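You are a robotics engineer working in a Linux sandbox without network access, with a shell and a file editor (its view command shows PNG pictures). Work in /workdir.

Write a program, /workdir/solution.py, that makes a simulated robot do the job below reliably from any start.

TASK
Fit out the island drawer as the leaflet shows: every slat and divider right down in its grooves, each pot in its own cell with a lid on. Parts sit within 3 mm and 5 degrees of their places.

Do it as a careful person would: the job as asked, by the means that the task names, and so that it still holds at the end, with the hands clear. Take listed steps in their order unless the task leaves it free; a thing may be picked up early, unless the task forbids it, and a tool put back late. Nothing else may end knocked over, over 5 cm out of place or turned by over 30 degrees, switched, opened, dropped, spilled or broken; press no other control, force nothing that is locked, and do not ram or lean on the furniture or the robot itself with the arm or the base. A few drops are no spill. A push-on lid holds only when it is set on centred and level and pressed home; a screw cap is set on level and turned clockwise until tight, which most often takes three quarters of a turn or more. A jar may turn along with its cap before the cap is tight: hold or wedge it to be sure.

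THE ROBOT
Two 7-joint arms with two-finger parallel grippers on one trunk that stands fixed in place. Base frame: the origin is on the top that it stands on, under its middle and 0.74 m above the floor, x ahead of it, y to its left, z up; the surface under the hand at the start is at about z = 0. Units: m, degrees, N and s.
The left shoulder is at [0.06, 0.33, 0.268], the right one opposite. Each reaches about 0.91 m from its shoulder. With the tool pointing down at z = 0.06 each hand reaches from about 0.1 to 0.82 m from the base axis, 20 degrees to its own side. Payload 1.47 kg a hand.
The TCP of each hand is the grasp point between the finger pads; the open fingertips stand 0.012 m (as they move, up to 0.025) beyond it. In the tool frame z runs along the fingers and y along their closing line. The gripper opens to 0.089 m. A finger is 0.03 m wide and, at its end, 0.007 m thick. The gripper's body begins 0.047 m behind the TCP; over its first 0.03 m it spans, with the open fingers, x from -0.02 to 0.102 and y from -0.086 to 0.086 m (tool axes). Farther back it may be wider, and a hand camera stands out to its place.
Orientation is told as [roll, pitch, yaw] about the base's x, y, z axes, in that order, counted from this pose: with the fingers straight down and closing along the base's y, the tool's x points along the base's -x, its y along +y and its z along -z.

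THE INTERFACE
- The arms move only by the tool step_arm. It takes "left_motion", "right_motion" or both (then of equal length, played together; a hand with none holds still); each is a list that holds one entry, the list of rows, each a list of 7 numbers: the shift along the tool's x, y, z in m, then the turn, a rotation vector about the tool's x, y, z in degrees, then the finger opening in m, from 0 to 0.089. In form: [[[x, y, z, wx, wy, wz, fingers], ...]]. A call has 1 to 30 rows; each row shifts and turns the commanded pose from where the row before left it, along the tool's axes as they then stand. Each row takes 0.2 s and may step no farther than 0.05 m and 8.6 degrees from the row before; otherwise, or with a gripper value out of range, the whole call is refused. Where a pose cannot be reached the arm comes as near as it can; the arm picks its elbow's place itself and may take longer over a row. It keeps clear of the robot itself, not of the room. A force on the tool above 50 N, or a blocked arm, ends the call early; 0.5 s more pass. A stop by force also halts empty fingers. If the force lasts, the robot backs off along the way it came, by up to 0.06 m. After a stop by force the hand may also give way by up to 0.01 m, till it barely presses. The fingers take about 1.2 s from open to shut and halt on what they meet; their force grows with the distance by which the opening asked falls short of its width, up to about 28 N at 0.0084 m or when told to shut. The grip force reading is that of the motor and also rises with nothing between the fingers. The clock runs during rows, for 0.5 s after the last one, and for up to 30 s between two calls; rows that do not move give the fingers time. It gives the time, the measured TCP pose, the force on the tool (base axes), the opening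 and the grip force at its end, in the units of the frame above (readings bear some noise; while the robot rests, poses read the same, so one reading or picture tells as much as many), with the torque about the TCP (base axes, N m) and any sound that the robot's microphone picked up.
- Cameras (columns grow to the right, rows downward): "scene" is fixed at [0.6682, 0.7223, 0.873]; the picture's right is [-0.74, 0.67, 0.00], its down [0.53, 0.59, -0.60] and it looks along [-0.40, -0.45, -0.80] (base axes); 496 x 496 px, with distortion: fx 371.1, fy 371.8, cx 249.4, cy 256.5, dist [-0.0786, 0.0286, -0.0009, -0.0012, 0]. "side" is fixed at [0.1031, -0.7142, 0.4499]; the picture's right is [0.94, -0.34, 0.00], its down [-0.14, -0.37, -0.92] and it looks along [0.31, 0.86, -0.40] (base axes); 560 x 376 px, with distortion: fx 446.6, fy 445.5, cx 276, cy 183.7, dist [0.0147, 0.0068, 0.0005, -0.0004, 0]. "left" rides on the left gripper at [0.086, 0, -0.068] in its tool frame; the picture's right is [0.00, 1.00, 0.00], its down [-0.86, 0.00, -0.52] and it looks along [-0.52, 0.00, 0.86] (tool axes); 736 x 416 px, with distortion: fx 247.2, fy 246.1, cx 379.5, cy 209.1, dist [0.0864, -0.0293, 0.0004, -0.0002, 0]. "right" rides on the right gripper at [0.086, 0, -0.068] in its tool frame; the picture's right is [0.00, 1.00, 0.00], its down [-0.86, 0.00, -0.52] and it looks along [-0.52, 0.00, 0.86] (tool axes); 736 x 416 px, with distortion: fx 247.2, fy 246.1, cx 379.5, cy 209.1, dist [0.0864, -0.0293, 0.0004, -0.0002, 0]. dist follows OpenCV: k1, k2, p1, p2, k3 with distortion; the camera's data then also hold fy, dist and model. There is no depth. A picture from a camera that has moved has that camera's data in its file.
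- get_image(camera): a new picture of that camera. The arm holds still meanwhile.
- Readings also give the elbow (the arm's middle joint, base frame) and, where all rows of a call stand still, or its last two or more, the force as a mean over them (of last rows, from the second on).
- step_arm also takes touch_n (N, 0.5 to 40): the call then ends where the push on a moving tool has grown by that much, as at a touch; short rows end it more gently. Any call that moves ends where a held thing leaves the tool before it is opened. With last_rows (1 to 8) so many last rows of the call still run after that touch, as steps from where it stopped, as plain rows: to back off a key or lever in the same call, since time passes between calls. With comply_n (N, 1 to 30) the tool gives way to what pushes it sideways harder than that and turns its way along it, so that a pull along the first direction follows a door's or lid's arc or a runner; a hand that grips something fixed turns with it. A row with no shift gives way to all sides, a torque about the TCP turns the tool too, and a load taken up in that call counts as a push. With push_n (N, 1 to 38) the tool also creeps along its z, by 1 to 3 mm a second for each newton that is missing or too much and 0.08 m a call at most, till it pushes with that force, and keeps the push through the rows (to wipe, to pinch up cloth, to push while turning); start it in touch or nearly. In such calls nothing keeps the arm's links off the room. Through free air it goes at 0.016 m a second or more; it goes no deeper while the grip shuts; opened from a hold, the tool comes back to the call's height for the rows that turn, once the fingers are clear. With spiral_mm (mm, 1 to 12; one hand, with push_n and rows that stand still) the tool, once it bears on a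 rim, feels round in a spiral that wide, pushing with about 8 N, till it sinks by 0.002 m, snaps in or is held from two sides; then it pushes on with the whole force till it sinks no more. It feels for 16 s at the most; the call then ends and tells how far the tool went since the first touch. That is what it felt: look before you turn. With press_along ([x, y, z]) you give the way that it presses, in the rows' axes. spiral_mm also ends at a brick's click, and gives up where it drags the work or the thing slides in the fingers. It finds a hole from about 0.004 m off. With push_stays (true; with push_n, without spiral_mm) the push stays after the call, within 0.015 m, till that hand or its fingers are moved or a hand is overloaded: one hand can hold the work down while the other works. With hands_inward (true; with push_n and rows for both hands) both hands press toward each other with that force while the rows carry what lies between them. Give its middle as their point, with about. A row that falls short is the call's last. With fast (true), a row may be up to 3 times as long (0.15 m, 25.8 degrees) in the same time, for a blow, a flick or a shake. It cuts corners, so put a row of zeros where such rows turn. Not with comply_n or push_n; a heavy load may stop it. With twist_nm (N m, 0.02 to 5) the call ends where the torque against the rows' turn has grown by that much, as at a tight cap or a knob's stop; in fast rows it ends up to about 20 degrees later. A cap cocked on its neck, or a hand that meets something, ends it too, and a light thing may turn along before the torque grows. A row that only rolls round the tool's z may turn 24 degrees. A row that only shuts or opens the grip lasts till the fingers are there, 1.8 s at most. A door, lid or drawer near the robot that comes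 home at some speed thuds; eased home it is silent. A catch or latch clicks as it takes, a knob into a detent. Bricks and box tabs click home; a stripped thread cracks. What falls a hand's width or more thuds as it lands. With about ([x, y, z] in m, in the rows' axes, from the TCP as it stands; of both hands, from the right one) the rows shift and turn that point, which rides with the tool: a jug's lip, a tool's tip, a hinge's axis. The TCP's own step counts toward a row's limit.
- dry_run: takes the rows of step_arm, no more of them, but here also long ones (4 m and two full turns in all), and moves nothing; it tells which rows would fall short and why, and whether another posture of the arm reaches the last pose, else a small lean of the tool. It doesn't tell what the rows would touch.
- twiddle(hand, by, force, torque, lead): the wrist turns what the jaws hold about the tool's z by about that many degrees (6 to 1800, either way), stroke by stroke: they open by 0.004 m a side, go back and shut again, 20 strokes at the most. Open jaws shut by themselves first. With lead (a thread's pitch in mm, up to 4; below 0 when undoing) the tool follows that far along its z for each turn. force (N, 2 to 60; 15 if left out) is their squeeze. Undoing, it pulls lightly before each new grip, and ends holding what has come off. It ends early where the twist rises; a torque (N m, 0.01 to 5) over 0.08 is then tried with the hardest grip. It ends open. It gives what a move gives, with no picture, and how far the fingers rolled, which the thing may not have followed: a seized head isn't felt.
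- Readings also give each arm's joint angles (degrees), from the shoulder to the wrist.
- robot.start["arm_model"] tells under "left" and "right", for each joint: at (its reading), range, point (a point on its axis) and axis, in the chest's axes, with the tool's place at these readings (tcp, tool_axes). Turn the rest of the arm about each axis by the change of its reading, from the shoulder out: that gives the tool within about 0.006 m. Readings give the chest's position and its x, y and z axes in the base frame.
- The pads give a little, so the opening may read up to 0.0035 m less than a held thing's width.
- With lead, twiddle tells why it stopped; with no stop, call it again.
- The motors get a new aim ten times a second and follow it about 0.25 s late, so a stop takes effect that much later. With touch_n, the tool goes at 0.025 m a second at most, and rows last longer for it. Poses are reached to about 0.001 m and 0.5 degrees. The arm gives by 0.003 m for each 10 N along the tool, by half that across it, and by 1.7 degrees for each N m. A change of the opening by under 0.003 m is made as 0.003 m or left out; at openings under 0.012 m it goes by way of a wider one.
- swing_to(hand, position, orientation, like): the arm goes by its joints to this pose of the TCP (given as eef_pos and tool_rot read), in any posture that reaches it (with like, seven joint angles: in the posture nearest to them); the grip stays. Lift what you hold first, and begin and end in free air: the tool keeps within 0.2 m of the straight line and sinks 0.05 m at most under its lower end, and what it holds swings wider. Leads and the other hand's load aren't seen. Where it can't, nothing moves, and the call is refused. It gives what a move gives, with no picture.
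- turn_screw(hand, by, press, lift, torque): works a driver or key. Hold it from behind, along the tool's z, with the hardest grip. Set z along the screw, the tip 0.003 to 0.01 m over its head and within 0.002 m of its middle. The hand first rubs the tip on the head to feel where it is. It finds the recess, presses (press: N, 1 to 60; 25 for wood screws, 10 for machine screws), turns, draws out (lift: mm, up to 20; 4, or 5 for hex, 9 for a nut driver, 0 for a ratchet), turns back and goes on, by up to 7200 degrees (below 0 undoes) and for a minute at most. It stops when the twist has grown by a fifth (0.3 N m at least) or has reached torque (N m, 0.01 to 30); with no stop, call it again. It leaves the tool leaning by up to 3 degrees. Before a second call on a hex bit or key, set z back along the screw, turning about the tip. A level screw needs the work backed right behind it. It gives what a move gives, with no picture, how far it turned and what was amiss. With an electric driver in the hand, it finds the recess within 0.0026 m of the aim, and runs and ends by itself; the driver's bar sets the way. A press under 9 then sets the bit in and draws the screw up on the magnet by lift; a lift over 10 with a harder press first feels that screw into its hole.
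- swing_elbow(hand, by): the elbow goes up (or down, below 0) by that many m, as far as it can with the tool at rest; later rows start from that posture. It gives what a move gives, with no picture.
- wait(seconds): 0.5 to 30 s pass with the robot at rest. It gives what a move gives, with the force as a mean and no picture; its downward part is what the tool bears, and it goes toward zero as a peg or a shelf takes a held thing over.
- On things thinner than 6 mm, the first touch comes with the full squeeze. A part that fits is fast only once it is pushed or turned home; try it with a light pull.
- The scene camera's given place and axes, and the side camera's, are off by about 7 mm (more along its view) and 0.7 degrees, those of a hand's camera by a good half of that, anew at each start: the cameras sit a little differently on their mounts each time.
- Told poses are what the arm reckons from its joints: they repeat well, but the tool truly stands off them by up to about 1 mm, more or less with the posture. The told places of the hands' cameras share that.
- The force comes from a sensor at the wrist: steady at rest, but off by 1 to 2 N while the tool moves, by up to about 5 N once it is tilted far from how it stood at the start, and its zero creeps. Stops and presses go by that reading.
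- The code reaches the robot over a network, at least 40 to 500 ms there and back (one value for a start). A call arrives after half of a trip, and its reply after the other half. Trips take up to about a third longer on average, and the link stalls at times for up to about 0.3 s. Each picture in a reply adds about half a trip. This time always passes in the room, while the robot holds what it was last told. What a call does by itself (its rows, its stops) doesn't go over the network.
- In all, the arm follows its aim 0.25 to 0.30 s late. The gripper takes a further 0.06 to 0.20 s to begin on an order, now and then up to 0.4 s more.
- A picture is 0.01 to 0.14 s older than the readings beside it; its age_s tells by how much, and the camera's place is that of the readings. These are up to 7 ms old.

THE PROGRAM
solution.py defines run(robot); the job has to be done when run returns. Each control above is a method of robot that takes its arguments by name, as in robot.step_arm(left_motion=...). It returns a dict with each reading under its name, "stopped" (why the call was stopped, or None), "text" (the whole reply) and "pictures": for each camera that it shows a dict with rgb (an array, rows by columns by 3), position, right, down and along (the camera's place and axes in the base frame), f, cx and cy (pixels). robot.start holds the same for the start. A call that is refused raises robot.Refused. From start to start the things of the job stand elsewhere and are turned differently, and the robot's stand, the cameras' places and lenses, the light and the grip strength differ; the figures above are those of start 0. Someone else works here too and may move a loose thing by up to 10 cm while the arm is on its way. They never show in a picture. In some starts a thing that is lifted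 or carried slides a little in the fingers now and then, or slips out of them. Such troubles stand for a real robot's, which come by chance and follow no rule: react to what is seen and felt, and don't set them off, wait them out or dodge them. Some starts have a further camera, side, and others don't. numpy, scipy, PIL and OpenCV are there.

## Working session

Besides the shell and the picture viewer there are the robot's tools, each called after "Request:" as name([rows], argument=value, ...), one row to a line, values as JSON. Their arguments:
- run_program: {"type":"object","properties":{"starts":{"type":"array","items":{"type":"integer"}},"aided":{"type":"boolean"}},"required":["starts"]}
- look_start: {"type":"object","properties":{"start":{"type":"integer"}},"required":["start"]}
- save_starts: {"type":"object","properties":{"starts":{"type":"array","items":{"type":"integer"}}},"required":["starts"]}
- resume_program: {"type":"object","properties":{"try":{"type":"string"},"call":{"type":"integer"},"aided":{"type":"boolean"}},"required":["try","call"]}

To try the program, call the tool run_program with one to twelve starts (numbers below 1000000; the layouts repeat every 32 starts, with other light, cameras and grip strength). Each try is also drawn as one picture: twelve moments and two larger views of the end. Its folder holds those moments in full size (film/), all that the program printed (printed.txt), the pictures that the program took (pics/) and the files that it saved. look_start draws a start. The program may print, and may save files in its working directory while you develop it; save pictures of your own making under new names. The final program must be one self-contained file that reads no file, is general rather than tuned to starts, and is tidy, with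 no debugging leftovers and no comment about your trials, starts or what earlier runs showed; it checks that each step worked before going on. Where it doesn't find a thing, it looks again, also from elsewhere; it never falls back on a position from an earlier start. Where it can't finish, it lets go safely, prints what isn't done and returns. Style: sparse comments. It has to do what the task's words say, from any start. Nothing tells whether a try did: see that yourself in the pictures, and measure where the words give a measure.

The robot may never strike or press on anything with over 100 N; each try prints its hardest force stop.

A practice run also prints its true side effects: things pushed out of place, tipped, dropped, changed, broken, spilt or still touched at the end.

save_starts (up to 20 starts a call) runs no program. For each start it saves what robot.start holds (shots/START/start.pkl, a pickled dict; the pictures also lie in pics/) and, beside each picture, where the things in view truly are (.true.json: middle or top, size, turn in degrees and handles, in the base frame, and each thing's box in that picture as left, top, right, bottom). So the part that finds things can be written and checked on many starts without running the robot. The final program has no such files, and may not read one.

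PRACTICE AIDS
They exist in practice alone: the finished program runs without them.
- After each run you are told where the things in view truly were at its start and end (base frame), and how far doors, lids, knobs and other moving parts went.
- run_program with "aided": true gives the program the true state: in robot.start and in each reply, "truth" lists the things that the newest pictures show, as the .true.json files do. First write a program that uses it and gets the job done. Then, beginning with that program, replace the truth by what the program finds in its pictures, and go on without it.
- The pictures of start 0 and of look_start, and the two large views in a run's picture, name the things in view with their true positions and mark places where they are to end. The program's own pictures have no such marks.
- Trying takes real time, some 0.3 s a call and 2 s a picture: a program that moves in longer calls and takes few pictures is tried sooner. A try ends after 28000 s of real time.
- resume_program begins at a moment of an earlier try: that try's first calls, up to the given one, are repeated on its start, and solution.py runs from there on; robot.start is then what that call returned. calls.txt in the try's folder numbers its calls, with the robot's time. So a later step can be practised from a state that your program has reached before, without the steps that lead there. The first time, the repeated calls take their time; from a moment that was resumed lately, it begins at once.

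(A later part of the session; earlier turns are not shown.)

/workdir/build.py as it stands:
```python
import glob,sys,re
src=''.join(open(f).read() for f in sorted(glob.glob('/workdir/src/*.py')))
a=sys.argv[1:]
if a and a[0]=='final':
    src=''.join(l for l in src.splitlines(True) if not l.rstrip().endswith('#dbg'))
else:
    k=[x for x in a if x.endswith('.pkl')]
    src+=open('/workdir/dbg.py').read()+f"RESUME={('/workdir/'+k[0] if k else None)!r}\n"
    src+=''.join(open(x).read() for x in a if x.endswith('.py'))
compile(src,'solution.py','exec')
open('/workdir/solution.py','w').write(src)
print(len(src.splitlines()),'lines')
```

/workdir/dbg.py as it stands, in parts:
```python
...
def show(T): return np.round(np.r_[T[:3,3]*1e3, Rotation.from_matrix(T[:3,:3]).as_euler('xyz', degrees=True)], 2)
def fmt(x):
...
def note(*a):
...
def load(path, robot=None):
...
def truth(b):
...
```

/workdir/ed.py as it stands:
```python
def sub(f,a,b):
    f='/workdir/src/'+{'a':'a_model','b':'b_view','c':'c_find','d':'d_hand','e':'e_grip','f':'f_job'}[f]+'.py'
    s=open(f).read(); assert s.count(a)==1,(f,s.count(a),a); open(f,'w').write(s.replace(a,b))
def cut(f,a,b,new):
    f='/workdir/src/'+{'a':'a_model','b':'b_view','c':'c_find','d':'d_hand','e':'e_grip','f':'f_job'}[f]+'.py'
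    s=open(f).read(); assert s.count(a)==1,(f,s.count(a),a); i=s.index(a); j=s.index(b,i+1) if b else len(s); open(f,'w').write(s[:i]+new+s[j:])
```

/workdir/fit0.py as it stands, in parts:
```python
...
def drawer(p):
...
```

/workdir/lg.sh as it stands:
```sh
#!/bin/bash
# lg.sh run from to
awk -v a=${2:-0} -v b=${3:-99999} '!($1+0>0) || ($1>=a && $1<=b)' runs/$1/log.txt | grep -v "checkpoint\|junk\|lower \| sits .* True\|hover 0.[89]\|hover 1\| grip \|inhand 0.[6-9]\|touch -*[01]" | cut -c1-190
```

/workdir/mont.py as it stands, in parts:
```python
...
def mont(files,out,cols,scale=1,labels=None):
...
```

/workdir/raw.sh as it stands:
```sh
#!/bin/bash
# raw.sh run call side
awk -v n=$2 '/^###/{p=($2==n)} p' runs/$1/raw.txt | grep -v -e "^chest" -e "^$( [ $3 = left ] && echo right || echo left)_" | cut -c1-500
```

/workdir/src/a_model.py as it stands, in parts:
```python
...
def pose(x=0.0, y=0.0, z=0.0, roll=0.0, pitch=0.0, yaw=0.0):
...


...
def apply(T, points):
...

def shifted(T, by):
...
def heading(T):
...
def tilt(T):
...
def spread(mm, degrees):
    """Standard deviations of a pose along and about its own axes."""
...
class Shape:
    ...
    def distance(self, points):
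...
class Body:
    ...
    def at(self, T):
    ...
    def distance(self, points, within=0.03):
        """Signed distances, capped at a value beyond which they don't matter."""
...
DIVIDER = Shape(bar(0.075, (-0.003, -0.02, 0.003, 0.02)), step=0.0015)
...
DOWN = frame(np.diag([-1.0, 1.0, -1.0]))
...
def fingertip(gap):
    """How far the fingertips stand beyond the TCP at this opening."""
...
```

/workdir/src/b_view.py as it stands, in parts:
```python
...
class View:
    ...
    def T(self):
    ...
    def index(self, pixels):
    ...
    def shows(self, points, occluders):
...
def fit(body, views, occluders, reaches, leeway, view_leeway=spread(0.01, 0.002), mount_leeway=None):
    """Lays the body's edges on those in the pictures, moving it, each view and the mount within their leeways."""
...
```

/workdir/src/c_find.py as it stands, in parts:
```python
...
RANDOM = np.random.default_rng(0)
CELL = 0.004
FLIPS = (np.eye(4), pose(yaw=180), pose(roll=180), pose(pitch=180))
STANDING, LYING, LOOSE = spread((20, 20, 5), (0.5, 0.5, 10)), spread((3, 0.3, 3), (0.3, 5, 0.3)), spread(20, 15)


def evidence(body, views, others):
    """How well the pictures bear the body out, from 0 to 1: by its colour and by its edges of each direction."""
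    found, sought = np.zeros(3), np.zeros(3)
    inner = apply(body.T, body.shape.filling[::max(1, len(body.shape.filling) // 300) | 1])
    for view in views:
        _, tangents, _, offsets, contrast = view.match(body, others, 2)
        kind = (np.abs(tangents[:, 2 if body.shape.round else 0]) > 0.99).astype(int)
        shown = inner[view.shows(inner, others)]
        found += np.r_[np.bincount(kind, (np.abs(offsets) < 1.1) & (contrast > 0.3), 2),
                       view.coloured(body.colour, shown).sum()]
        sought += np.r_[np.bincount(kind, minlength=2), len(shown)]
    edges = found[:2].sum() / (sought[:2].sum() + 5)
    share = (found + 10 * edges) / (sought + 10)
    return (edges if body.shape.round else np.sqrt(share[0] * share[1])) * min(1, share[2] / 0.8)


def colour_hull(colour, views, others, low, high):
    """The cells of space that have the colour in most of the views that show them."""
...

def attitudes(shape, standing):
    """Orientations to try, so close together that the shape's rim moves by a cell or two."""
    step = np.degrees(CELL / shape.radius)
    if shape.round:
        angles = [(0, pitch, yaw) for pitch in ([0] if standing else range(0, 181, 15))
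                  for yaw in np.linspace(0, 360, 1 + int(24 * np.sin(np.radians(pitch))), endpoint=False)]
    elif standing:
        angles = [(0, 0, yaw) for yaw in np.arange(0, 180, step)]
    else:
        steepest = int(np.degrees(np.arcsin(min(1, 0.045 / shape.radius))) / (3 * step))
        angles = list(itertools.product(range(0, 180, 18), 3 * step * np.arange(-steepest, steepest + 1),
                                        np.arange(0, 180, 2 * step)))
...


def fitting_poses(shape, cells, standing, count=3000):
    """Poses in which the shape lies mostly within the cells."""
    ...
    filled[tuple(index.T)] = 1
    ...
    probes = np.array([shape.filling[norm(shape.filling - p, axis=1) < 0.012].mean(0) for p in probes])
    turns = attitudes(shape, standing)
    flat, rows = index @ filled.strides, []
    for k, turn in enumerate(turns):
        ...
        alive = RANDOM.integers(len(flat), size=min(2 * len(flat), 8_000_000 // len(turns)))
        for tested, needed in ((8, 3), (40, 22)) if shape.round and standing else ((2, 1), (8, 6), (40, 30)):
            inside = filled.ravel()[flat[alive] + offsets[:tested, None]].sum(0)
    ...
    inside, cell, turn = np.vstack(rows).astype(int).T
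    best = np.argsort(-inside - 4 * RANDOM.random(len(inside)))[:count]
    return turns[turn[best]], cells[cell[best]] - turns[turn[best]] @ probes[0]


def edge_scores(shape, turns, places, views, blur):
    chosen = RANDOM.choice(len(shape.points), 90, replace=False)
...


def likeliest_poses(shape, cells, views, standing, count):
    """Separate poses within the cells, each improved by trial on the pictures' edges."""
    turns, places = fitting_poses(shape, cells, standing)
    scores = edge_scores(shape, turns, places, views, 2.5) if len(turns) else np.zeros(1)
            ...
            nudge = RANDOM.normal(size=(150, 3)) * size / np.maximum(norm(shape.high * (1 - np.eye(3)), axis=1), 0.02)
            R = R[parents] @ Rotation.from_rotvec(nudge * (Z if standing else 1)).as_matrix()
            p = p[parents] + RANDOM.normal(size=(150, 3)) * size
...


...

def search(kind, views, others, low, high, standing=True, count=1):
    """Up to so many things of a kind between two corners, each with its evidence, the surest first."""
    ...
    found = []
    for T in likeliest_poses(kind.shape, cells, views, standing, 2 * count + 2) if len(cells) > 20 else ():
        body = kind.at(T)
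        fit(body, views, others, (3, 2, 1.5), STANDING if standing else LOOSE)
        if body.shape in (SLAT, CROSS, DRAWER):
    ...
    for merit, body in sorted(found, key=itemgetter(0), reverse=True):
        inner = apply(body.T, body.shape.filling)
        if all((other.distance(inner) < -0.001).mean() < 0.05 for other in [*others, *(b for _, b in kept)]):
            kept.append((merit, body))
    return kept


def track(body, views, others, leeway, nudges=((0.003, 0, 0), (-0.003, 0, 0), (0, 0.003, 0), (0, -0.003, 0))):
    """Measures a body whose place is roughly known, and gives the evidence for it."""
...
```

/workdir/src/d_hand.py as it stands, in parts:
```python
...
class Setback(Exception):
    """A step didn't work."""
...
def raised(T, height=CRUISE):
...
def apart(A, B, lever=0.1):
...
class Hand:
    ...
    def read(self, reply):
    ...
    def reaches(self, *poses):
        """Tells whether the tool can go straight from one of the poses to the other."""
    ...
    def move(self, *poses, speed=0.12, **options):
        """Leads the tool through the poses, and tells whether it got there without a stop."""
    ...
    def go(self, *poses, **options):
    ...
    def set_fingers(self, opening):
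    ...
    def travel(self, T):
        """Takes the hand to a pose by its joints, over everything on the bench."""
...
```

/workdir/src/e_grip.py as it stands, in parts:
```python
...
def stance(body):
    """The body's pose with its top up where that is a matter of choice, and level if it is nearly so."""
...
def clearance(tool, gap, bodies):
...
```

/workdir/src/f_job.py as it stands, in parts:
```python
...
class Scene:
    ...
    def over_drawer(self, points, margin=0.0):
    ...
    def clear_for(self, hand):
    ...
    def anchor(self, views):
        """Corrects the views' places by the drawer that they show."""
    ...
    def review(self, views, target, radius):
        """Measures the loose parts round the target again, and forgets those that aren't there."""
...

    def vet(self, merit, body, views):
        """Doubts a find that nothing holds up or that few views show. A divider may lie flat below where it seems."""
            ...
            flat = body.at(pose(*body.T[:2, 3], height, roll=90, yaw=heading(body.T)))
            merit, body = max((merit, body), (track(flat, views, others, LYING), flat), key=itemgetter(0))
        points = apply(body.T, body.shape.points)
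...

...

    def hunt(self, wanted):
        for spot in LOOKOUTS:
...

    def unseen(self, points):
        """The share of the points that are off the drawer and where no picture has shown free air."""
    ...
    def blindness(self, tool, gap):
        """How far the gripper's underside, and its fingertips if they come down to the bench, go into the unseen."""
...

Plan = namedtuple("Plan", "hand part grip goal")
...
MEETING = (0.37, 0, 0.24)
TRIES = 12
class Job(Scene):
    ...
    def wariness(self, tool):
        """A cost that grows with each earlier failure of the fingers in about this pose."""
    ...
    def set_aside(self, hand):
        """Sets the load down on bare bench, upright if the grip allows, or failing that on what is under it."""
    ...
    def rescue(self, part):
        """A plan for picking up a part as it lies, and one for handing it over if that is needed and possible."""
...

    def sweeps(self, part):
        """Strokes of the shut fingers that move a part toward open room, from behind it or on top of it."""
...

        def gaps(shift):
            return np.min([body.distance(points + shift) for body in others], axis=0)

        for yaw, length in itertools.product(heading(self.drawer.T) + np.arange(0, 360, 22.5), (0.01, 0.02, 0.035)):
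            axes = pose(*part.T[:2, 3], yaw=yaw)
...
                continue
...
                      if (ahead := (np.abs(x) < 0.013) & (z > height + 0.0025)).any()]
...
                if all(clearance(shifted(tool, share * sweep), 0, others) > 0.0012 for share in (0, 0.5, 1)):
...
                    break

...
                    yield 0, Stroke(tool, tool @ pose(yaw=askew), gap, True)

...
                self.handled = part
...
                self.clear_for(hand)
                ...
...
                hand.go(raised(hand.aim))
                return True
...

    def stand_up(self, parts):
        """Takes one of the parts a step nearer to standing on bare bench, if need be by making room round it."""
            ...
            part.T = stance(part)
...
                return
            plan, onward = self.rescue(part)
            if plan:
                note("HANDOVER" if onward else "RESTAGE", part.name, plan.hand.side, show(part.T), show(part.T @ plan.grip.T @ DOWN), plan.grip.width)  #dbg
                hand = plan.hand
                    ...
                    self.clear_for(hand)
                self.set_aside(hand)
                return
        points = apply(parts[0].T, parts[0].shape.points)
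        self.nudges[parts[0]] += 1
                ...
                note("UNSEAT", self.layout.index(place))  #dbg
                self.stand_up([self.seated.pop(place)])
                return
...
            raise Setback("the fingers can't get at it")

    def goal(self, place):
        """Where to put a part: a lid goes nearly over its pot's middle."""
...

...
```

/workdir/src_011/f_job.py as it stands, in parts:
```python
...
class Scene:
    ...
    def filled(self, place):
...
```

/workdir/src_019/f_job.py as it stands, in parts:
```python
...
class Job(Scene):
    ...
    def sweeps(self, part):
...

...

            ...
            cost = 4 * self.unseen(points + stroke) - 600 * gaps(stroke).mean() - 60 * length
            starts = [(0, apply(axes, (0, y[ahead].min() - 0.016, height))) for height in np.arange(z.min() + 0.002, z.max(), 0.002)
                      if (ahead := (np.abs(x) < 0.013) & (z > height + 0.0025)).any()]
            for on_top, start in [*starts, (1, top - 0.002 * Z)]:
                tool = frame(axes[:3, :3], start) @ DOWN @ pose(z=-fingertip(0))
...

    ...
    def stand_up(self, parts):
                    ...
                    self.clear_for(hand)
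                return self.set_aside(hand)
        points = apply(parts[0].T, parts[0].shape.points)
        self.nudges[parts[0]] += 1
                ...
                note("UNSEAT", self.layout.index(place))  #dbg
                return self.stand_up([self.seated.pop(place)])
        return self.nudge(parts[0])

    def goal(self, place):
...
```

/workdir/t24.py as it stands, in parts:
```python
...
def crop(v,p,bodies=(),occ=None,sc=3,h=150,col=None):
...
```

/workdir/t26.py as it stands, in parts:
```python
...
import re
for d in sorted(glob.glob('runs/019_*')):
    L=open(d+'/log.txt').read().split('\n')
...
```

```bash
cd /workdir && cat x5.py; cat > e5.py <<'E'
from ed import *
cut('f','    def sweeps(self, part):','    def stand_up(self','''    def sweeps(self, part):
        """Strokes of the shut fingers that move a part toward open room, from behind it or on top of it."""
        points, others = apply(part.T, np.vstack([part.shape.points[::3], part.shape.filling[::5]])), self.others(part)

        def gaps(shift):
            return np.min([body.distance(points + shift) for body in others], axis=0)

        for yaw, length in itertools.product(heading(self.drawer.T) + np.arange(0, 360, 22.5), (0.01, 0.02, 0.035)):
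            axes = pose(*part.T[:2, 3], yaw=yaw)
            shift, (x, y, z) = length * axes[:3, 1], apply(inv(axes), points).T
            if min(gaps(share * shift).min() for share in (0.3, 0.6, 1)) < min(gaps(0).min(), 0) - 0.0015:
                continue
            cost = 4 * self.unseen(points + shift) - 600 * gaps(shift).mean() - 60 * length
            starts = [(0, y[ahead].min() - 0.016, height) for height in np.arange(z.min() + 0.002, z.max(), 0.002)
                      if (ahead := (np.abs(x) < 0.013) & (z > height + 0.0025)).any()]
            under = (np.abs(x) < 0.015) & (np.abs(y) < 0.007)
            for start in starts + ([(0, 0, z[under].max())] if under.any() else []):
                tool, on_top = axes @ pose(*start) @ DOWN @ pose(z=-fingertip(0)), start not in starts
                sweep = shift if on_top else shift + 0.007 * axes[:3, 1]
                if all(clearance(shifted(tool, share * sweep), 0, others) > 0.0012 for share in (0, 0.5, 1)):
                    yield cost + 2 * on_top + 2 * self.blindness(tool, 0), Stroke(tool, shifted(tool, sweep), 0, on_top)
                    break

    def twists(self, part):
        """Turns of both fingertips on a divider that lies flat and askew between the slats."""
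        askew, gap = (heading(part.T) - heading(self.drawer.T) + 90) % 180 - 90, 0.036
        if part.shape is DIVIDER and abs(part.T[2, 1]) > 0.98 and self.over_drawer(part.T[:3, 3]) and abs(askew) > 8:
            for yaw in (90, -90):
                tool = pose(*part.T[:3, 3], yaw=heading(part.T) + yaw) @ DOWN @ pose(z=-0.003 - fingertip(gap))
                if clearance(tool, gap, self.others(part)) > 0:
                    yield -30, Stroke(tool, tool @ pose(yaw=askew), gap, True)

    def nudge(self, part, strokes):
        """Makes the best of the strokes that a hand reaches, and tells whether there was one."""
        strokes = sorted(strokes, key=lambda option: option[0] + self.wariness(option[1].start))
        for (_, stroke), hand in itertools.product(strokes, self.hands):
            if self.wariness(stroke.start) < 5 and hand.reaches(stroke.start, stroke.end, raised(stroke.start)):
                note("NUDGE", part.name, hand.side, show(part.T), show(stroke.start @ DOWN), show(stroke.end @ DOWN), stroke.on_top)  #dbg
                self.handled = part
                self.botched.append(stroke.start)
                self.clear_for(hand)
                hand.travel(raised(stroke.start))
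                hand.set_fingers(stroke.gap)
                hand.move(stroke.start, touch_n=3, speed=0.02)
                guard = {"push_n": 5} if stroke.on_top and apart(hand.T, stroke.start) < 0.008 else {"touch_n": 8}
                hand.move(hand.aim, hand.aim, hand.aim, hand.aim @ inv(stroke.start) @ stroke.end, speed=0.012, **guard)
                hand.go(raised(hand.aim))
                return True
        return False

''')
sub('f','''        return self.nudge(parts[0])
''','''        if not self.nudge(parts[0], self.sweeps(parts[0])):
            raise Setback("the fingers can't get at it")
''')
sub('f','''            plan, onward = self.rescue(part)
            if plan:
''','''            if self.nudge(part, self.twists(part)):
                return
            plan, onward = self.rescue(part)
            if plan:
''')
sub('f','''                return self.set_aside(hand)
''','''                self.set_aside(hand)
                return
''')
sub('f','''                return self.stand_up([self.seated.pop(place)])
''','''                self.stand_up([self.seated.pop(place)])
                return
''')
sub('f','yield -30, Stroke','yield 0, Stroke')
sub('f','''Plan = namedtuple("Plan", "hand part grip goal")
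''','''Plan = namedtuple("Plan", "hand part grip goal")
Stroke = namedtuple("Stroke", "start end gap on_top")
''')
sub('f','''                hand.move(hand.aim, hand.aim, hand.aim, hand.aim @ inv(stroke.start) @ stroke.end, speed=0.012, **guard)
''','''                hand.move(*[hand.aim] * 4, hand.aim @ inv(stroke.start) @ stroke.end, speed=0.02, **guard)
''')
E
python3 e5.py; ls runs/020_start49/k0[56]*cp* runs/020_start51/k0[45]*cp*; python3 build.py runs/020_start49/k0523_cp4.pkl x5.py
```

```text
def experiment(job):
    n = len(job.vacant()); job.botched = []
    def cp(j, i):
        if len(j.vacant()) <= n - MORE: raise KeyboardInterrupt
        _cp(j, i)
    _cp = checkpoint; globals()['checkpoint'] = cp
    try: job.do()
    except KeyboardInterrupt: pass
MORE = 1
runs/020_start49/k0523_cp4.pkl
runs/020_start49/k0542_cp4.pkl
runs/020_start49/k0617_cp4.pkl
runs/020_start49/k0692_cp4.pkl
runs/020_start51/k0474_cp4.pkl
runs/020_start51/k0536_cp4.pkl
runs/020_start51/k0554_cp4.pkl
1768 lines
```

Request:
resume_program(try="020_start49", call=523, aided=true)

```text
start 49: the program ran to its end; ended at 1398 s after 197 calls; force stops 0; side effects: none; picture: runs/021_start49/film.png
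truly, at the start (base frame, m): cross slat middle [0.332, 0.577, 0.025], turned 0.0 degrees; grooved slat middle [0.33, 0.485, 0.025], turned 0.0 degrees; grooved slat middle [0.33, 0.531, 0.025], turned -180.0 degrees; grooved slat middle [0.33, 0.623, 0.025], turned 0.0 degrees; walnut divider middle [0.21, 0.015, 0.024], turned 0.0 degrees; walnut divider middle [0.21, -0.027, 0.024], turned 0.0 degrees; walnut divider middle [0.21, -0.069, 0.024], turned 0.0 degrees; walnut divider middle [0.21, -0.111, 0.024], turned 0.0 degrees; walnut divider middle [0.21, -0.153, 0.024], turned 0.0 degrees; blue spice pot middle [0.391, -0.082, 0.027], turned -89.0 degrees; oak pot lid middle [0.334, -0.211, 0.013], turned 166.0 degrees; white spice pot middle [0.301, 0.02, 0.027], turned 88.0 degrees; oak pot lid middle [0.423, -0.218, 0.013], turned 159.0 degrees; red spice pot middle [0.383, 0.013, 0.027], turned -80.0 degrees; oak pot lid middle [0.499, -0.008, 0.013], turned -65.0 degrees; yellow spice pot middle [0.317, -0.082, 0.027], turned -86.0 degrees
truly, at the end (base frame, m): cross slat middle [0.383, 0.25, 0.031], turned -90.0 degrees; grooved slat middle [0.32, 0.251, 0.031], turned 0.0 degrees; grooved slat middle [0.321, 0.332, 0.031], turned 0.0 degrees; grooved slat middle [0.319, 0.168, 0.031], turned 0.0 degrees; walnut divider middle [0.305, 0.123, 0.013], turned -21.0 degrees; walnut divider middle [0.233, 0.373, 0.03], turned 90.0 degrees; walnut divider middle [0.21, -0.069, 0.024], turned 0.0 degrees; walnut divider middle [0.21, -0.111, 0.024], turned 0.0 degrees; walnut divider middle [0.21, -0.153, 0.024], turned 0.0 degrees; blue spice pot middle [0.391, -0.082, 0.027], turned -89.0 degrees; oak pot lid middle [0.334, -0.211, 0.013], turned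 166.0 degrees; white spice pot middle [0.301, 0.02, 0.027], turned 88.0 degrees; oak pot lid middle [0.423, -0.218, 0.013], turned 159.0 degrees; red spice pot middle [0.383, 0.013, 0.027], turned -80.0 degrees; oak pot lid middle [0.499, -0.008, 0.013], turned -65.0 degrees; yellow spice pot middle [0.317, -0.082, 0.027], turned -86.0 degrees
Not in place: 4 x divider, 1 x blue pot, 1 x white pot, 1 x red pot, 1 x yellow pot, 4 x lid
```

```bash
cd /workdir && ./lg.sh 021_start49 | grep -v "review\|SOUND" | cut -c1-170 | head -20; python3 build.py runs/020_start51/k0474_cp4.pkl x5.py
```

```text
523 NUDGE divider left [311.2 128.3 11.8 -89.8 -0.27 150.0] [311.2 128.3 39.1 0 0 -120.0] [311.2 128.3 39.1 0 0 -90.0] True
542 found divider False 0.9 [309.1 125.1 12.6 90.9 0.67 153.8] true[-2.1 -1.1 0.4] tilt90
542 NUDGE divider left [309.1 125.1 12.6 -89.1 0.67 153.8] [309.1 125.1 39.9 0 0 63.8] [309.1 125.1 39.9 0 0 90.0] True
561 found divider False 0.95 [308.1 123.9 12.6 91.7 -0.76 156.6] true[-2.1 -0.9 0.4] tilt90
561 NUDGE divider left [308.1 123.9 12.6 -88.3 -0.76 156.6] [308.1 123.9 39.9 0 0 -113.4] [308.1 123.9 39.9 0 0 -90.0] True
618 found red pot True 0.79 [385.0 13.7 25.1 -0.63 0.2 8.37] true[-2 -0.7 1.9]
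681 == 4 divider left [210.4 -26.2 23.9 -0.98 -0.27 0.11] [10.2 0 24.0 0 24.0 0] 0.007 90
720 END clock 1398 real 1126 cpu 55
1768 lines
```

Request:
resume_program(try="020_start51", call=474, aided=true)

```text
start 51: the program ran to its end; ended at 1969 s after 557 calls; force stops 0; side effects: none; picture: runs/022_start51/film.png
truly, at the start (base frame, m): cross slat middle [0.332, 0.577, 0.025], turned 0.0 degrees; grooved slat middle [0.33, 0.485, 0.025], turned 0.0 degrees; grooved slat middle [0.33, 0.531, 0.025], turned -180.0 degrees; grooved slat middle [0.33, 0.623, 0.025], turned 0.0 degrees; walnut divider middle [0.21, 0.015, 0.024], turned 0.0 degrees; walnut divider middle [0.21, -0.027, 0.024], turned 0.0 degrees; walnut divider middle [0.21, -0.069, 0.024], turned 0.0 degrees; walnut divider middle [0.21, -0.111, 0.024], turned 0.0 degrees; walnut divider middle [0.21, -0.153, 0.024], turned 0.0 degrees; blue spice pot middle [0.403, -0.07, 0.027], turned -97.0 degrees; oak pot lid middle [0.276, -0.273, 0.013], turned -96.0 degrees; white spice pot middle [0.317, 0.018, 0.027], turned -84.0 degrees; oak pot lid middle [0.387, -0.231, 0.013], turned -58.0 degrees; red spice pot middle [0.394, 0.023, 0.027], turned -86.0 degrees; oak pot lid middle [0.495, 0.028, 0.013], turned -104.0 degrees; yellow spice pot middle [0.302, -0.114, 0.027], turned -53.0 degrees
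truly, at the end (base frame, m): cross slat middle [0.383, 0.25, 0.031], turned -90.0 degrees; grooved slat middle [0.321, 0.25, 0.031], turned 0.0 degrees; grooved slat middle [0.32, 0.332, 0.031], turned 0.0 degrees; grooved slat middle [0.32, 0.168, 0.031], turned 0.0 degrees; walnut divider middle [0.422, 0.3, 0.033], turned 180.0 degrees; walnut divider middle [0.21, -0.027, 0.024], turned 0.0 degrees; walnut divider middle [0.21, -0.069, 0.024], turned 0.0 degrees; walnut divider middle [0.21, -0.111, 0.024], turned 0.0 degrees; walnut divider middle [0.21, -0.153, 0.024], turned 0.0 degrees; blue spice pot middle [0.403, -0.07, 0.027], turned -97.0 degrees; oak pot lid middle [0.276, -0.273, 0.013], turned -96.0 degrees; white spice pot middle [0.317, 0.018, 0.027], turned -84.0 degrees; oak pot lid middle [0.387, -0.231, 0.013], turned -58.0 degrees; red spice pot middle [0.394, 0.023, 0.027], turned -86.0 degrees; oak pot lid middle [0.495, 0.028, 0.013], turned -104.0 degrees; yellow spice pot middle [0.302, -0.114, 0.027], turned -53.0 degrees
divider: the fingers met something
divider: the fingers can't get at it
divider: the fingers can't get at it
divider: the fingers can't get at it
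divider: the fingers can't get at it
divider: the fingers can't get at it
divider: the fingers can't get at it
divider: the fingers can't get at it
divider: the fingers missed it
Not in place: 5 x divider, 1 x blue pot, 1 x white pot, 1 x red pot, 1 x yellow pot, 4 x lid
```

```bash
cd /workdir && ./lg.sh 022_start51 | grep -v "review\|SOUND\| drawer" | cut -c1-170 | head -20
```

```text
474 NUDGE divider left [425.3 301.8 34.9 89.3 31.0 179.7] [425.3 301.8 70.8 0 0 157.3] [421.5 292.5 70.8 0 0 157.3] True
492 found divider False 0.71 [424.0 301.8 37.0 95.8 -32.7 0.06] true[-2 -0.8 -4] tilt90
492 HANDOVER divider left [424.0 301.8 37.0 -84.2 -32.7 0.06] [435.0 299.4 73.0 -4.86 2.84 -177.1] 0.04
503 SETBACK the fingers met something [436.9 297.4 113.5 -177.8 -0.9 1] true[-3 0.6 0.2] tilt90
555 found divider False 0.82 [425.1 300.6 35.0 85.7 -29.8 0.96] true[-3.1 0.4 -2] tilt90
567 NUDGE divider left [425.1 300.6 35.0 85.7 -29.8 0.96] [425.1 300.6 70.3 0 0 179.8] [425.0 280.6 70.3 0 0 179.8] True
585 found divider False 0.82 [423.2 300.3 32.1 93.1 32.8 -179.9] true[-1.2 -0.3 0.9] tilt90
585 SETBACK the fingers can't get at it [423.8 299.9 216.4 179.9 -2.1 -150.0] None
635 SETBACK the fingers can't get at it [320.6 248.0 186.6 -179.9 -1.8 90.0] None
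685 SETBACK the fingers can't get at it [320.6 248.0 186.8 -179.9 -1.8 90.0] None
735 SETBACK the fingers can't get at it [320.6 248.4 186.5 -179.9 -2 90.1] None
785 SETBACK the fingers can't get at it [320.5 248.2 186.9 -179.9 -1.8 89.9] None
835 SETBACK the fingers can't get at it [320.6 248.0 186.5 -179.8 -1.9 89.8] None
885 SETBACK the fingers can't get at it [320.5 248.1 186.9 -179.9 -2 89.9] None
935 NUDGE divider left [425.0 299.5 35.4 -88.2 30.2 -179.5] [425.0 299.5 71.4 0 0 157.3] [421.1 290.3 71.4 0 0 157.3] True
953 found divider False 0.73 [427.0 300.3 34.1 90.3 -39.4 -1.26] true[-5 -0.3 -1.1] tilt90
953 HANDOVER divider left [427.0 300.3 34.1 -89.7 -39.4 -1.26] [457.9 299.5 79.8 -0.23 9.37 178.9] 0.04
965 SETBACK the fingers missed it [453.9 297.7 122.0 -179.0 -6.7 0.1] true[-3.6 0.5 0] tilt90
979 found divider False 0.74 [424.9 299.8 35.1 90.7 38.4 179.1] true[-2.9 0.2 -2.1] tilt90
1031 END clock 1969 real 1727 cpu 240
```

```bash
cd /workdir && grep -n "^###" runs/021_start49/raw.txt | sed -n 1,7p | cut -c1-170; for c in 527 528; do ./raw.sh 021_start49 $c left | grep -v "joint\|elbow\|finger" | cut -c1-260; done; awk '$1>=562 && $1<=680' runs/021_start49/log.txt | grep "divider" | cut -c1-130 | head -12
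```

```text
1:### 524 swing_to {'hand': 'left', 'position': [0.31116931526921476, 0.12829020530007454, 0.18], 'orientation': [0.0, 0.0, -119.98833710187422], 'like': [38.798136421185
21:### 525 step_arm {'left_motion': ([0.0, -0.0, 0.0, 0.0, 0.0, 0.0], 3, 0.036)} 
44:### 526 step_arm {'left_motion': ([0.0, -0.0, 0.1174, 0.0, 0.0, 0.0], 30, 0.036), 'touch_n': 3} 
65:### 527 step_arm {'left_motion': ([0.0, -0.0, 0.0235, 0.0, 0.0, 0.0], 6, 0.036), 'touch_n': 3} 
86:### 528 step_arm {'left_motion': ([-0.0, 0.0, 0.0, 0.0, 0.0, -30.0259], 27, 0.036), 'push_n': 5} 
107:### 529 step_arm {'left_motion': ([0.0, 0.0, -0.1409, 0.0, 0.0, -0.0], 6, 0.036)} 
128:### 530 swing_to {'hand': 'left', 'position': [0.3108777534561868, 0.1266366760905543, 0.21635843750358366], 'orientation': [0.0, 1.99999999999999, 80.0], 'like': [37
### 527 step_arm {'left_motion': ([0.0, -0.0, 0.0235, 0.0, 0.0, 0.0], 6, 0.036), 'touch_n': 3} 
 clock: 1000.6
left_eef_pos: [0.311, 0.1281, 0.0403]
left_tool_rot: [0.0, -0.1, -120.2]
left_ft_force: [0.5, 2.4, 1.0]
left_ft_torque: [-0.29, 0.1, 0.0]
### 528 step_arm {'left_motion': ([-0.0, 0.0, 0.0, 0.0, 0.0, -30.0259], 27, 0.036), 'push_n': 5} 
 clock: 1006.7
left_eef_pos: [0.3115, 0.1278, 0.0402]
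left_tool_rot: [0.1, 0.0, -90.2]
left_ft_force: [1.8, 2.4, 4.2]
left_ft_torque: [-0.32, 0.21, -0.07]
580   junk divider True 0.16 [315.6 145.2 31.3 -0.07 0.13 158.0] true[-10.6 -22.2 -18.3] tilt90
593   junk divider False 0.14 [404.6 -354.5 64.8 97.0 -35.1 78.2] true[-194.6 201.5 -40.8]
618   junk divider True 0.33 [278.6 178.4 30.0 -0.08 0.08 -179.9] true[26.4 -55.4 -17.0] tilt90
618   junk divider False 0.49 [319.3 115.8 44.8 78.9 -68.8 88.2] true[-14.3 7.2 -31.8] tilt90
631   junk divider True 0.02 [344.9 -454.9 70.0 0.08 0.09 84.3] true[-134.9 301.9 -46.0]
631   junk divider False 0.6 [221.4 -96.1 69.4 80.1 42.0 75.8] true[-11.4 -14.9 -45.4]
```

```bash
cd /workdir && grep -h -B1 "missed it" runs/019*/log.txt runs/02*/log.txt | grep " grip " | cut -c1-50 | tr '\n' ';'; echo; python3 - <<'E'
import glob,re,numpy as np
for d in sorted(glob.glob('runs/01[789]_*')+glob.glob('runs/020*')):
    L=open(d+'/log.txt').read().split('\n')
    for i,l in enumerate(L):
        if 'NUDGE' in l:
            v=[np.array(x.split(),float) for x in re.findall(r'\[(.*?)\]',l)]
            f=next((x for x in L[i:i+12] if ' found '+l.split()[2] in x),None)
            if f:
                g=np.array(re.findall(r'\[(.*?)\]',f)[0].split(),float);u=v[2][:2]/np.linalg.norm(v[2][:2])
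                print(d[-2:],l.split()[2][:3],'top' if abs((v[1]-v[0])[:2]@u)<8 else 'beh',int(np.linalg.norm(v[2])),int((g-v[0])[:2]@u),end=' | ')
E
cat > t34.py <<'E'
from t24 import *
import dev
dev.note=lambda *a:None
k=load('runs/021_start49/k0580_survey.pkl');j=k['job'];V=k['views'];j.anchor(V)
b=Body('divider',DIVIDER,'walnut',pose(.307,.1235,.013,90,0,159));print(track(b,V,j.others(),LYING),show(b.T))
c=colour_hull('walnut',V,j.others(),(*(k['target'][:2]-.238),0),(*(k['target'][:2]+.238),.13));print(len(c),(b.distance(c)<0).sum(),np.unique(c[b.distance(c)<.002][:,2],return_counts=True))
R,p=fitting_poses(DIVIDER,c,False);print(len(p),(norm(p-b.T[:3,3],axis=1)<.01).sum())
for T in likeliest_poses(DIVIDER,c,V,False,4):
    x=b.at(T);fit(x,V,j.others(),(3,2,1.5),LOOSE);print(show(T),show(x.T),evidence(x,V,j.others()))
mont([crop(v,b.T[:3,3],[b],j.others(),col='walnut') for v in V],'tmp/a.png',4)
E
python3 t34.py
```

```text
1063  grip 0 [0.02 0.48 -0.1];1335  grip 0 [0.48 0.58 -0.76];552  grip 0.0624 [-0.31 -3.84 -6.46];627  grip 0 [-2.48 0.52 -11.5];963  grip 0 [1.64 1.01 -4.01];
37 div beh 42 9 | 37 div top 35 24 | 37 div beh 27 14 | 37 div top 16 3 | 37 div beh 16 15 | 37 div beh 27 20 | 37 div top 10 2 | 37 div top 10 0 | 37 div top 10 2 | 37 div beh 35 0 | 37 div top 10 1 | 37 div top 35 0 | 38 div top 42 2 | 38 div top 42 0 | 38 div top 17 0 | 38 div beh 35 0 | 38 div beh 16 0 | 38 div beh 16 0 | 38 div beh 16 0 | 39 div beh 16 8 | 39 div beh 17 0 | 40 div beh 16 13 | 49 div beh 42 2 | 49 div top 35 2 | 49 div top 17 2 | 49 div top 19 2 | 49 div beh 17 10 | 49 div top 10 10 | 49 div top 35 3 | 49 div beh 17 8 | 49 div top 9 6 | 50 div top 20 6 | 50 div top 9 -2 | 50 div beh 27 1 | 51 div top 17 0 | 51 div top 20 0 | 51 div top 35 5 | 0.9336077321079613 [306.83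 123.11  12.65  90.03   0.   158.9 ]
8396 186 (array([0.01, 0.02], dtype=float32), array([198, 198]))
3000 49
[307.22 122.83  13.83  94.81  -2.51 160.18] [306.89 123.18  12.01  91.96  -0.32 158.92] 0.9328978407201658
[297.92 127.7   44.2   84.34  46.43 160.61] [297.97 127.14  40.57  88.05  46.29 158.26] 0.48851320419566613
[227.95 -92.97  42.84 101.52 -58.29  96.1 ] [228.3  -90.98  43.29  97.62 -60.58  96.22] 0.5212873139998666
[232.41 -48.68  61.92  70.4  -53.78  96.33] [230.39 -51.37  57.7   67.67 -54.33  96.7 ] 0.41089330744201646
```

```bash
cd /workdir && cat > t35.py <<'E'
import dev
from dev import *
import re
dev.note=lambda *a:None
src=open('src/c_find.py').read();i=src.index('def fitting_poses');old=src[i:src.index('def edge_scores')]
new=old.replace('''    best = np.argsort(-inside - 4 * RANDOM.random(len(inside)))[:count]
''','''    _, region, crowd = np.unique(index[cell] // 5, axis=0, return_inverse=True, return_counts=True)
    best = np.argsort(2 * np.log(crowd[region]) * (not standing) - inside - 4 * RANDOM.random(len(inside)))[:count]
''')
new2=old.replace('''    best = np.argsort(-inside - 4 * RANDOM.random(len(inside)))[:count]
''','''    merit, region = inside + 4 * RANDOM.random(len(inside)), index[cell] // (1000 if standing else 6) @ filled.strides
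    order = np.lexsort((-merit, region))
    rank = np.arange(len(order)) - np.searchsorted(region[order], region[order])
    best = order[np.argsort(rank)[:count]]
''')
cases=[('runs/021_start49',n,'divider',np.array([306,123,13])) for n in (580,618,680)]
for d in sorted(glob.glob('runs/019_*')+glob.glob('runs/020_*')):
    seen=[]
    for l in open(d+'/log.txt'):
        m=re.findall(r'\[(.*?)\]',l)
        if ' found ' in l and 'False' in l and len(m)>1 and 'slat' not in l:
            p,e=(np.array(x.split(),float)[:3] for x in m[:2])
            if abs(e).max()<5 and all(norm(p-q)>30 for q in seen) and ('divider' in l or len(cases)%4==0): seen.append(p);cases.append((d,int(l.split()[0]),l.split('found ')[1].split(' False')[0],p+e))
part=int(sys.argv[1]);tot=np.zeros(3)
for d,n,name,p in cases[part::2]:
    f=glob.glob(f'{d}/k{n:04d}_survey.pkl')
    if not f: continue
    k=load(f[0]);j=k['job'];V=k['views'];t=k['target'];r=.85*k['distance'];j.review(V,t,.6*r)
    kind=[x for x in j.parts if x.name==name][0];res=[]
    for code in (old,new,new2):
        exec(code,vars(dev));ok=0
        for s in range(4):
            F=sorted((j.vet(*x,V) for x in dev.search(kind,V,j.others(),(*(t[:2]-r),0),(*(t[:2]+r),.13),False,1)),key=lambda x:-x[0])
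            ok+=bool(F and F[0][0]>.65 and norm(F[0][1].T[:3,3]*1e3-p)<6)
        res.append(ok)
    tot+=res
    if min(res)<4: print(d[-11:],n,name,fmt(p),res,flush=True)
print(len(cases[part::2])*4,tot)
E
(OMP_NUM_THREADS=1 python3 t35.py 0 > tmp/o0 2>&1 &  OMP_NUM_THREADS=1 python3 t35.py 1 > tmp/o1 2>&1; wait); tail -n 14 tmp/o0 tmp/o1
```

```text
==> tmp/o0 <==
021_start49 580 divider [306.0 123.0 13.0] [2, 0, 0]
019_start40 608 divider [367.0 -0.96 57.0] [4, 0, 2]
020_start48 547 divider [415.0 123.0 37.0] [4, 3, 1]
020_start50 380 divider [440.0 209.0 41.0] [4, 4, 3]
020_start54 918 white pot [469.0 212.0 37.0] [1, 3, 3]
76 [67. 62. 61.]

==> tmp/o1 <==
021_start49 618 divider [306.0 123.0 13.0] [2, 0, 0]
019_start39 483 divider [212.0 -130.0 19.0] [1, 1, 1]
019_start40 371 divider [424.0 286.0 34.0] [4, 3, 4]
019_start40 678 divider [336.0 49.0 9.96] [4, 3, 4]
019_start42 444 divider [300.0 9.04 69.0] [0, 0, 0]
019_start43 463 divider [359.0 186.0 55.0] [4, 3, 4]
019_start44 425 divider [270.0 138.0 13.1] [2, 2, 2]
020_start47 522 divider [335.0 217.0 36.0] [2, 4, 4]
020_start49 472 divider [309.0 127.0 13.0] [2, 1, 0]
020_start50 582 divider [423.0 125.0 36.0] [2, 2, 3]
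020_start54 426 divider [465.0 303.0 37.0] [4, 4, 3]
72 [55. 51. 53.]
```

```bash
cd /workdir && cat > e6.py <<'E'
from ed import *
cut('c','STANDING, LYING, LOOSE','\n\n\ndef evidence','''
# How a thing may rest: its roll (None for any attitude), its leeway in a fit, how high it gets, the evidence it needs.
Posture = namedtuple("Posture", "roll leeway top needed")
STANDING = Posture(0, spread((20, 20, 5), (0.5, 0.5, 10)), 0.1, 0.75)
LYING = Posture(90, spread((20, 1, 20), (0.5, 10, 0.5)), 0.02, 0.75)
LEANING = Posture(None, spread(20, 15), 0.13, 0.65)''')
cut('c','def attitudes(','    else:\n        steepest','''def attitudes(shape, posture):
    """Orientations to try, so close together that the shape's rim moves by a cell or two."""
    step = np.degrees(CELL / shape.radius)
    if posture is not LEANING:
        angles = [(posture.roll, 0, yaw) for yaw in np.arange(0, 180, 180 if shape.round else step)]
    elif shape.round:
        angles = [(0, pitch, yaw) for pitch in range(0, 181, 15)
                  for yaw in np.linspace(0, 360, 1 + int(24 * np.sin(np.radians(pitch))), endpoint=False)]
''')
sub('c','def fitting_poses(shape, cells, standing,','def fitting_poses(shape, cells, posture,')
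sub('c','    turns = attitudes(shape, standing)\n','''    turns = attitudes(shape, posture)
    hurdles = ((8, 3), (40, 22)) if shape.round and posture is STANDING else ((2, 1), (8, 6), (40, 30))
''')
sub('c','((8, 3), (40, 22)) if shape.round and standing else ((2, 1), (8, 6), (40, 30)):','hurdles:')
sub('c','def likeliest_poses(shape, cells, views, standing,','def likeliest_poses(shape, cells, views, posture,')
sub('c','fitting_poses(shape, cells, standing)','fitting_poses(shape, cells, posture)')
sub('c','nudge * (Z if standing else 1)','nudge * (1 if posture is LEANING else R[0, 2])')
sub('c','standing=True, count=1','posture=STANDING, count=1')
sub('c','views, standing, 2 * count','views, posture, 2 * count')
sub('c','STANDING if standing else LOOSE','posture.leeway')
cut('f','    def vet(self','    def hunt(self','''    def doubt(self, body, views):
        """What speaks against a find: that nothing holds it up, or that it leans and few views show it."""
        points = apply(body.T, body.shape.points)
        afloat = all(other.distance(points).min() > 0.003 for other in self.others())
        glimpsed = sum(view.shows(points, []).mean() > 0.5 for view in views) < 3 and tilt(stance(body)) > 5
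        return afloat * np.interp(points[:, 2].min(), (0.008, 0.028), (0, 0.2)) + 0.12 * glimpsed

    def take_in(self, views, target, radius):
        self.review(views, target, 0.6 * radius)
        names = dict.fromkeys(part.name for part in sorted(self.parts, key=lambda part: -part.shape.radius))
        for posture, name in itertools.product((STANDING, LYING, LEANING), names):
            missing = [part for part in self.parts if part.name == name and part.T is None]
            corners = (*(target[:2] - radius), 0), (*(target[:2] + radius), posture.top)
            found = search(missing[0], views, self.others(), *corners, posture, len(missing)) if missing else []
            for merit, body in found[:len(missing)]: note("found" if merit - self.doubt(body, views) > posture.needed else "  junk", name, posture is STANDING, round(merit, 2), show(body.T), truth(body))  #dbg
            found = [body for merit, body in found if merit - self.doubt(body, views) > posture.needed]
            for part, body in zip(missing, found):
                part.T = body.T

''')
E
python3 e6.py; python3 - <<'E'
s=open('/workdir/t35.py').read()
a=s.index("src=open");b=s.index("cases=[")
s=s[:a]+s[b:]
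a=s.index("    kind=[x")
s=s[:a]+'''    kind=[x for x in j.parts if x.name==name][0];res=[]
    for s in range(3):
        o='-'
        for P in (STANDING,LYING,LEANING):
            F=[b for m,b in search(kind,V,j.others(),(*(t[:2]-r),0),(*(t[:2]+r),P.top),P,1) if m-j.doubt(b,V)>P.needed]
            if F: o=(P.roll,int(norm(F[0].T[:3,3]*1e3-p)));break
        res.append(o)
    ok=sum(o!='-' and o[1]<6 for o in res);tot+=ok
    if ok<3 or res[0][0]==90: print(d[-11:],n,name,fmt(p),res,flush=True)
print(len(cases[part::2])*3,tot)
'''
s=s.replace("cases=[(","cases=[('runs/019_start38',522,'divider',np.array([331,221,13])),('runs/019_start38',681,'divider',np.array([338,223,13]))]+[(")
open('/workdir/t35.py','w').write(s)
E
(OMP_NUM_THREADS=1 python3 t35.py 0 > tmp/o0 2>&1 &  OMP_NUM_THREADS=1 python3 t35.py 1 > tmp/o1 2>&1; wait); tail -n 14 tmp/o0 tmp/o1
```

```text
==> tmp/o0 <==
019_start38 522 divider [331.0 221.0 13.0] [(90, 0), (90, 0), '-']
021_start49 580 divider [306.0 123.0 13.0] ['-', '-', (90, 1)]
019_start40 371 divider [424.0 286.0 34.0] [(None, 0), '-', (None, 0)]
019_start40 1109 white pot [417.0 210.0 45.0] [(None, 0), '-', (None, 1)]
020_start54 918 white pot [469.0 212.0 37.0] ['-', '-', (None, 0)]
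63 [53. 53. 53.]

==> tmp/o1 <==
019_start38 681 divider [338.0 223.0 13.0] [(None, 3), (None, 7), (None, 4)]
021_start49 618 divider [306.0 123.0 13.0] ['-', '-', (90, 2)]
019_start38 313 divider [328.0 222.0 13.0] [(90, 0), (90, 0), (90, 0)]
019_start39 483 divider [212.0 -130.0 19.0] [(0, 31), (0, 31), (0, 31)]
019_start39 744 divider [343.0 16.0 3.04] [(90, 1), (90, 1), (90, 1)]
019_start40 976 divider [447.0 -167.0 3.04] [(90, 0), (90, 0), (90, 0)]
019_start41 360 divider [224.0 57.0 2.99] [(90, 1), (90, 1), (90, 1)]
019_start42 444 divider [300.0 9.04 69.0] ['-', '-', '-']
019_start44 425 divider [270.0 138.0 13.1] [(90, 1), (None, 6), (None, 3)]
019_start46 543 divider [355.0 -19.0 2.98] [(90, 1), (90, 1), (90, 1)]
020_start47 708 divider [507.0 85.0 2.96] [(90, 1), (90, 2), (90, 1)]
020_start48 434 divider [326.0 -26.0 2.99] [(90, 1), (90, 1), (90, 1)]
020_start49 472 divider [309.0 127.0 13.0] ['-', (90, 2), '-']
60 [48. 48. 48.]
```

```bash
cd /workdir && python3 - <<'E'
from ed import *
cut('c','''        inner = apply(body.T, body.shape.filling)
''','''            kept.append''','''        if not any(overlap(body, other) for other in [*others, *(rival for _, rival in kept)]):
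''')
sub('c','''def search(kind''','''def overlap(body, other):
    depths = -other.distance(apply(body.T, body.shape.filling))
    return (depths > (0.001 if other.shape is body.shape else 0.0028)).mean() > 0.05


def search(kind''')
E
sed -i 's/if ok<3 or res\[0\]\[0\]==90/if ok<3/' t35.py
(OMP_NUM_THREADS=1 python3 t35.py 0 > tmp/o0 2>&1 &  OMP_NUM_THREADS=1 python3 t35.py 1 > tmp/o1 2>&1; wait); tail -n 14 tmp/o0 tmp/o1
```

```text
==> tmp/o0 <==
019_start40 678 red pot [395.0 2.05 27.0] ['-', (None, 0), '-']
020_start48 547 divider [415.0 123.0 37.0] ['-', (None, 0), (None, 0)]
020_start50 380 divider [440.0 209.0 41.0] [(None, 1), '-', (None, 1)]
020_start54 918 white pot [469.0 212.0 37.0] [(None, 1), '-', '-']
63 [54. 54. 54.]

==> tmp/o1 <==
019_start39 483 divider [212.0 -130.0 19.0] [(0, 31), (0, 31), (0, 31)]
019_start42 444 divider [300.0 9.04 69.0] ['-', '-', '-']
020_start50 582 divider [423.0 125.0 36.0] [(None, 1), (None, 1), '-']
60 [53. 53. 53.]
```

```bash
cd /workdir && python3 - <<'E'
from ed import *
o=open('src_019/f_job.py').read()
cut('f','    def sweeps(self, part):','    def goal(self',o[o.index('    def sweeps(self, part):'):o.index('    def goal(self')].replace('key=lambda option: option[0]','key=itemgetter(0)'))
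sub('f','Stroke = namedtuple("Stroke", "start end gap on_top")\n','')
sub('f','''            starts = [(0, apply(axes, (0, y[ahead].min() - 0.016, height))) for height in np.arange(z.min() + 0.002, z.max(), 0.002)
''','''            starts = [(0, apply(axes, (0, y[ahead].min() - 0.016, height)))
                      for height in np.arange(z.min() + 0.002, z.max(), 0.002)
''')
sub('c','2 * count + 2','2 * count + 5')
E
cat > t36.py <<'E'
from t24 import *
k=load('runs/019_start42/k0444_survey.pkl');j=k['job'];V=k['views'];j.take_in(V,k['target'],.85*k['distance'])
import re
l=[l for l in open('runs/019_start42/log.txt') if l.startswith('444 found divider')][0];print(l)
v=np.array(re.findall(r'\[(.*?)\]',l)[0].split(),float);b=Body('divider',DIVIDER,'walnut',pose(*v[:3]/1e3,*v[3:]))
print(evidence(b,V,j.others()),j.doubt(b,V),[o.name for o in j.others() if overlap(b,o)])
mont([crop(v,b.T[:3,3],[b],j.others(),h=130) for v in V],'tmp/a.png',4)
E
python3 t36.py 2>&1 | tail -12
```

```text
  review white pot 0.54 [298.6 19.5 28.8 0.39 1.46 0.01] 
  junk white pot True 0.44 [569.1 53.1 15.6 0.13 -0.05 0.08] 
  junk divider True 0.51 [294.1 10.4 62.0 -0.35 0.09 63.0] 
  junk white pot False 0.47 [681.0 158.4 57.0 -9.33 69.7 115.6] 
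  junk divider False 0.71 [299.1 8.55 69.0 8.63 30.1 90.3] 
444 found divider False 0.7 [297.0 8.14 67.2 5.81 27.3 86.1] true[3 0.9 1.8] tilt31

0.6947930228695295 0.2 []
```

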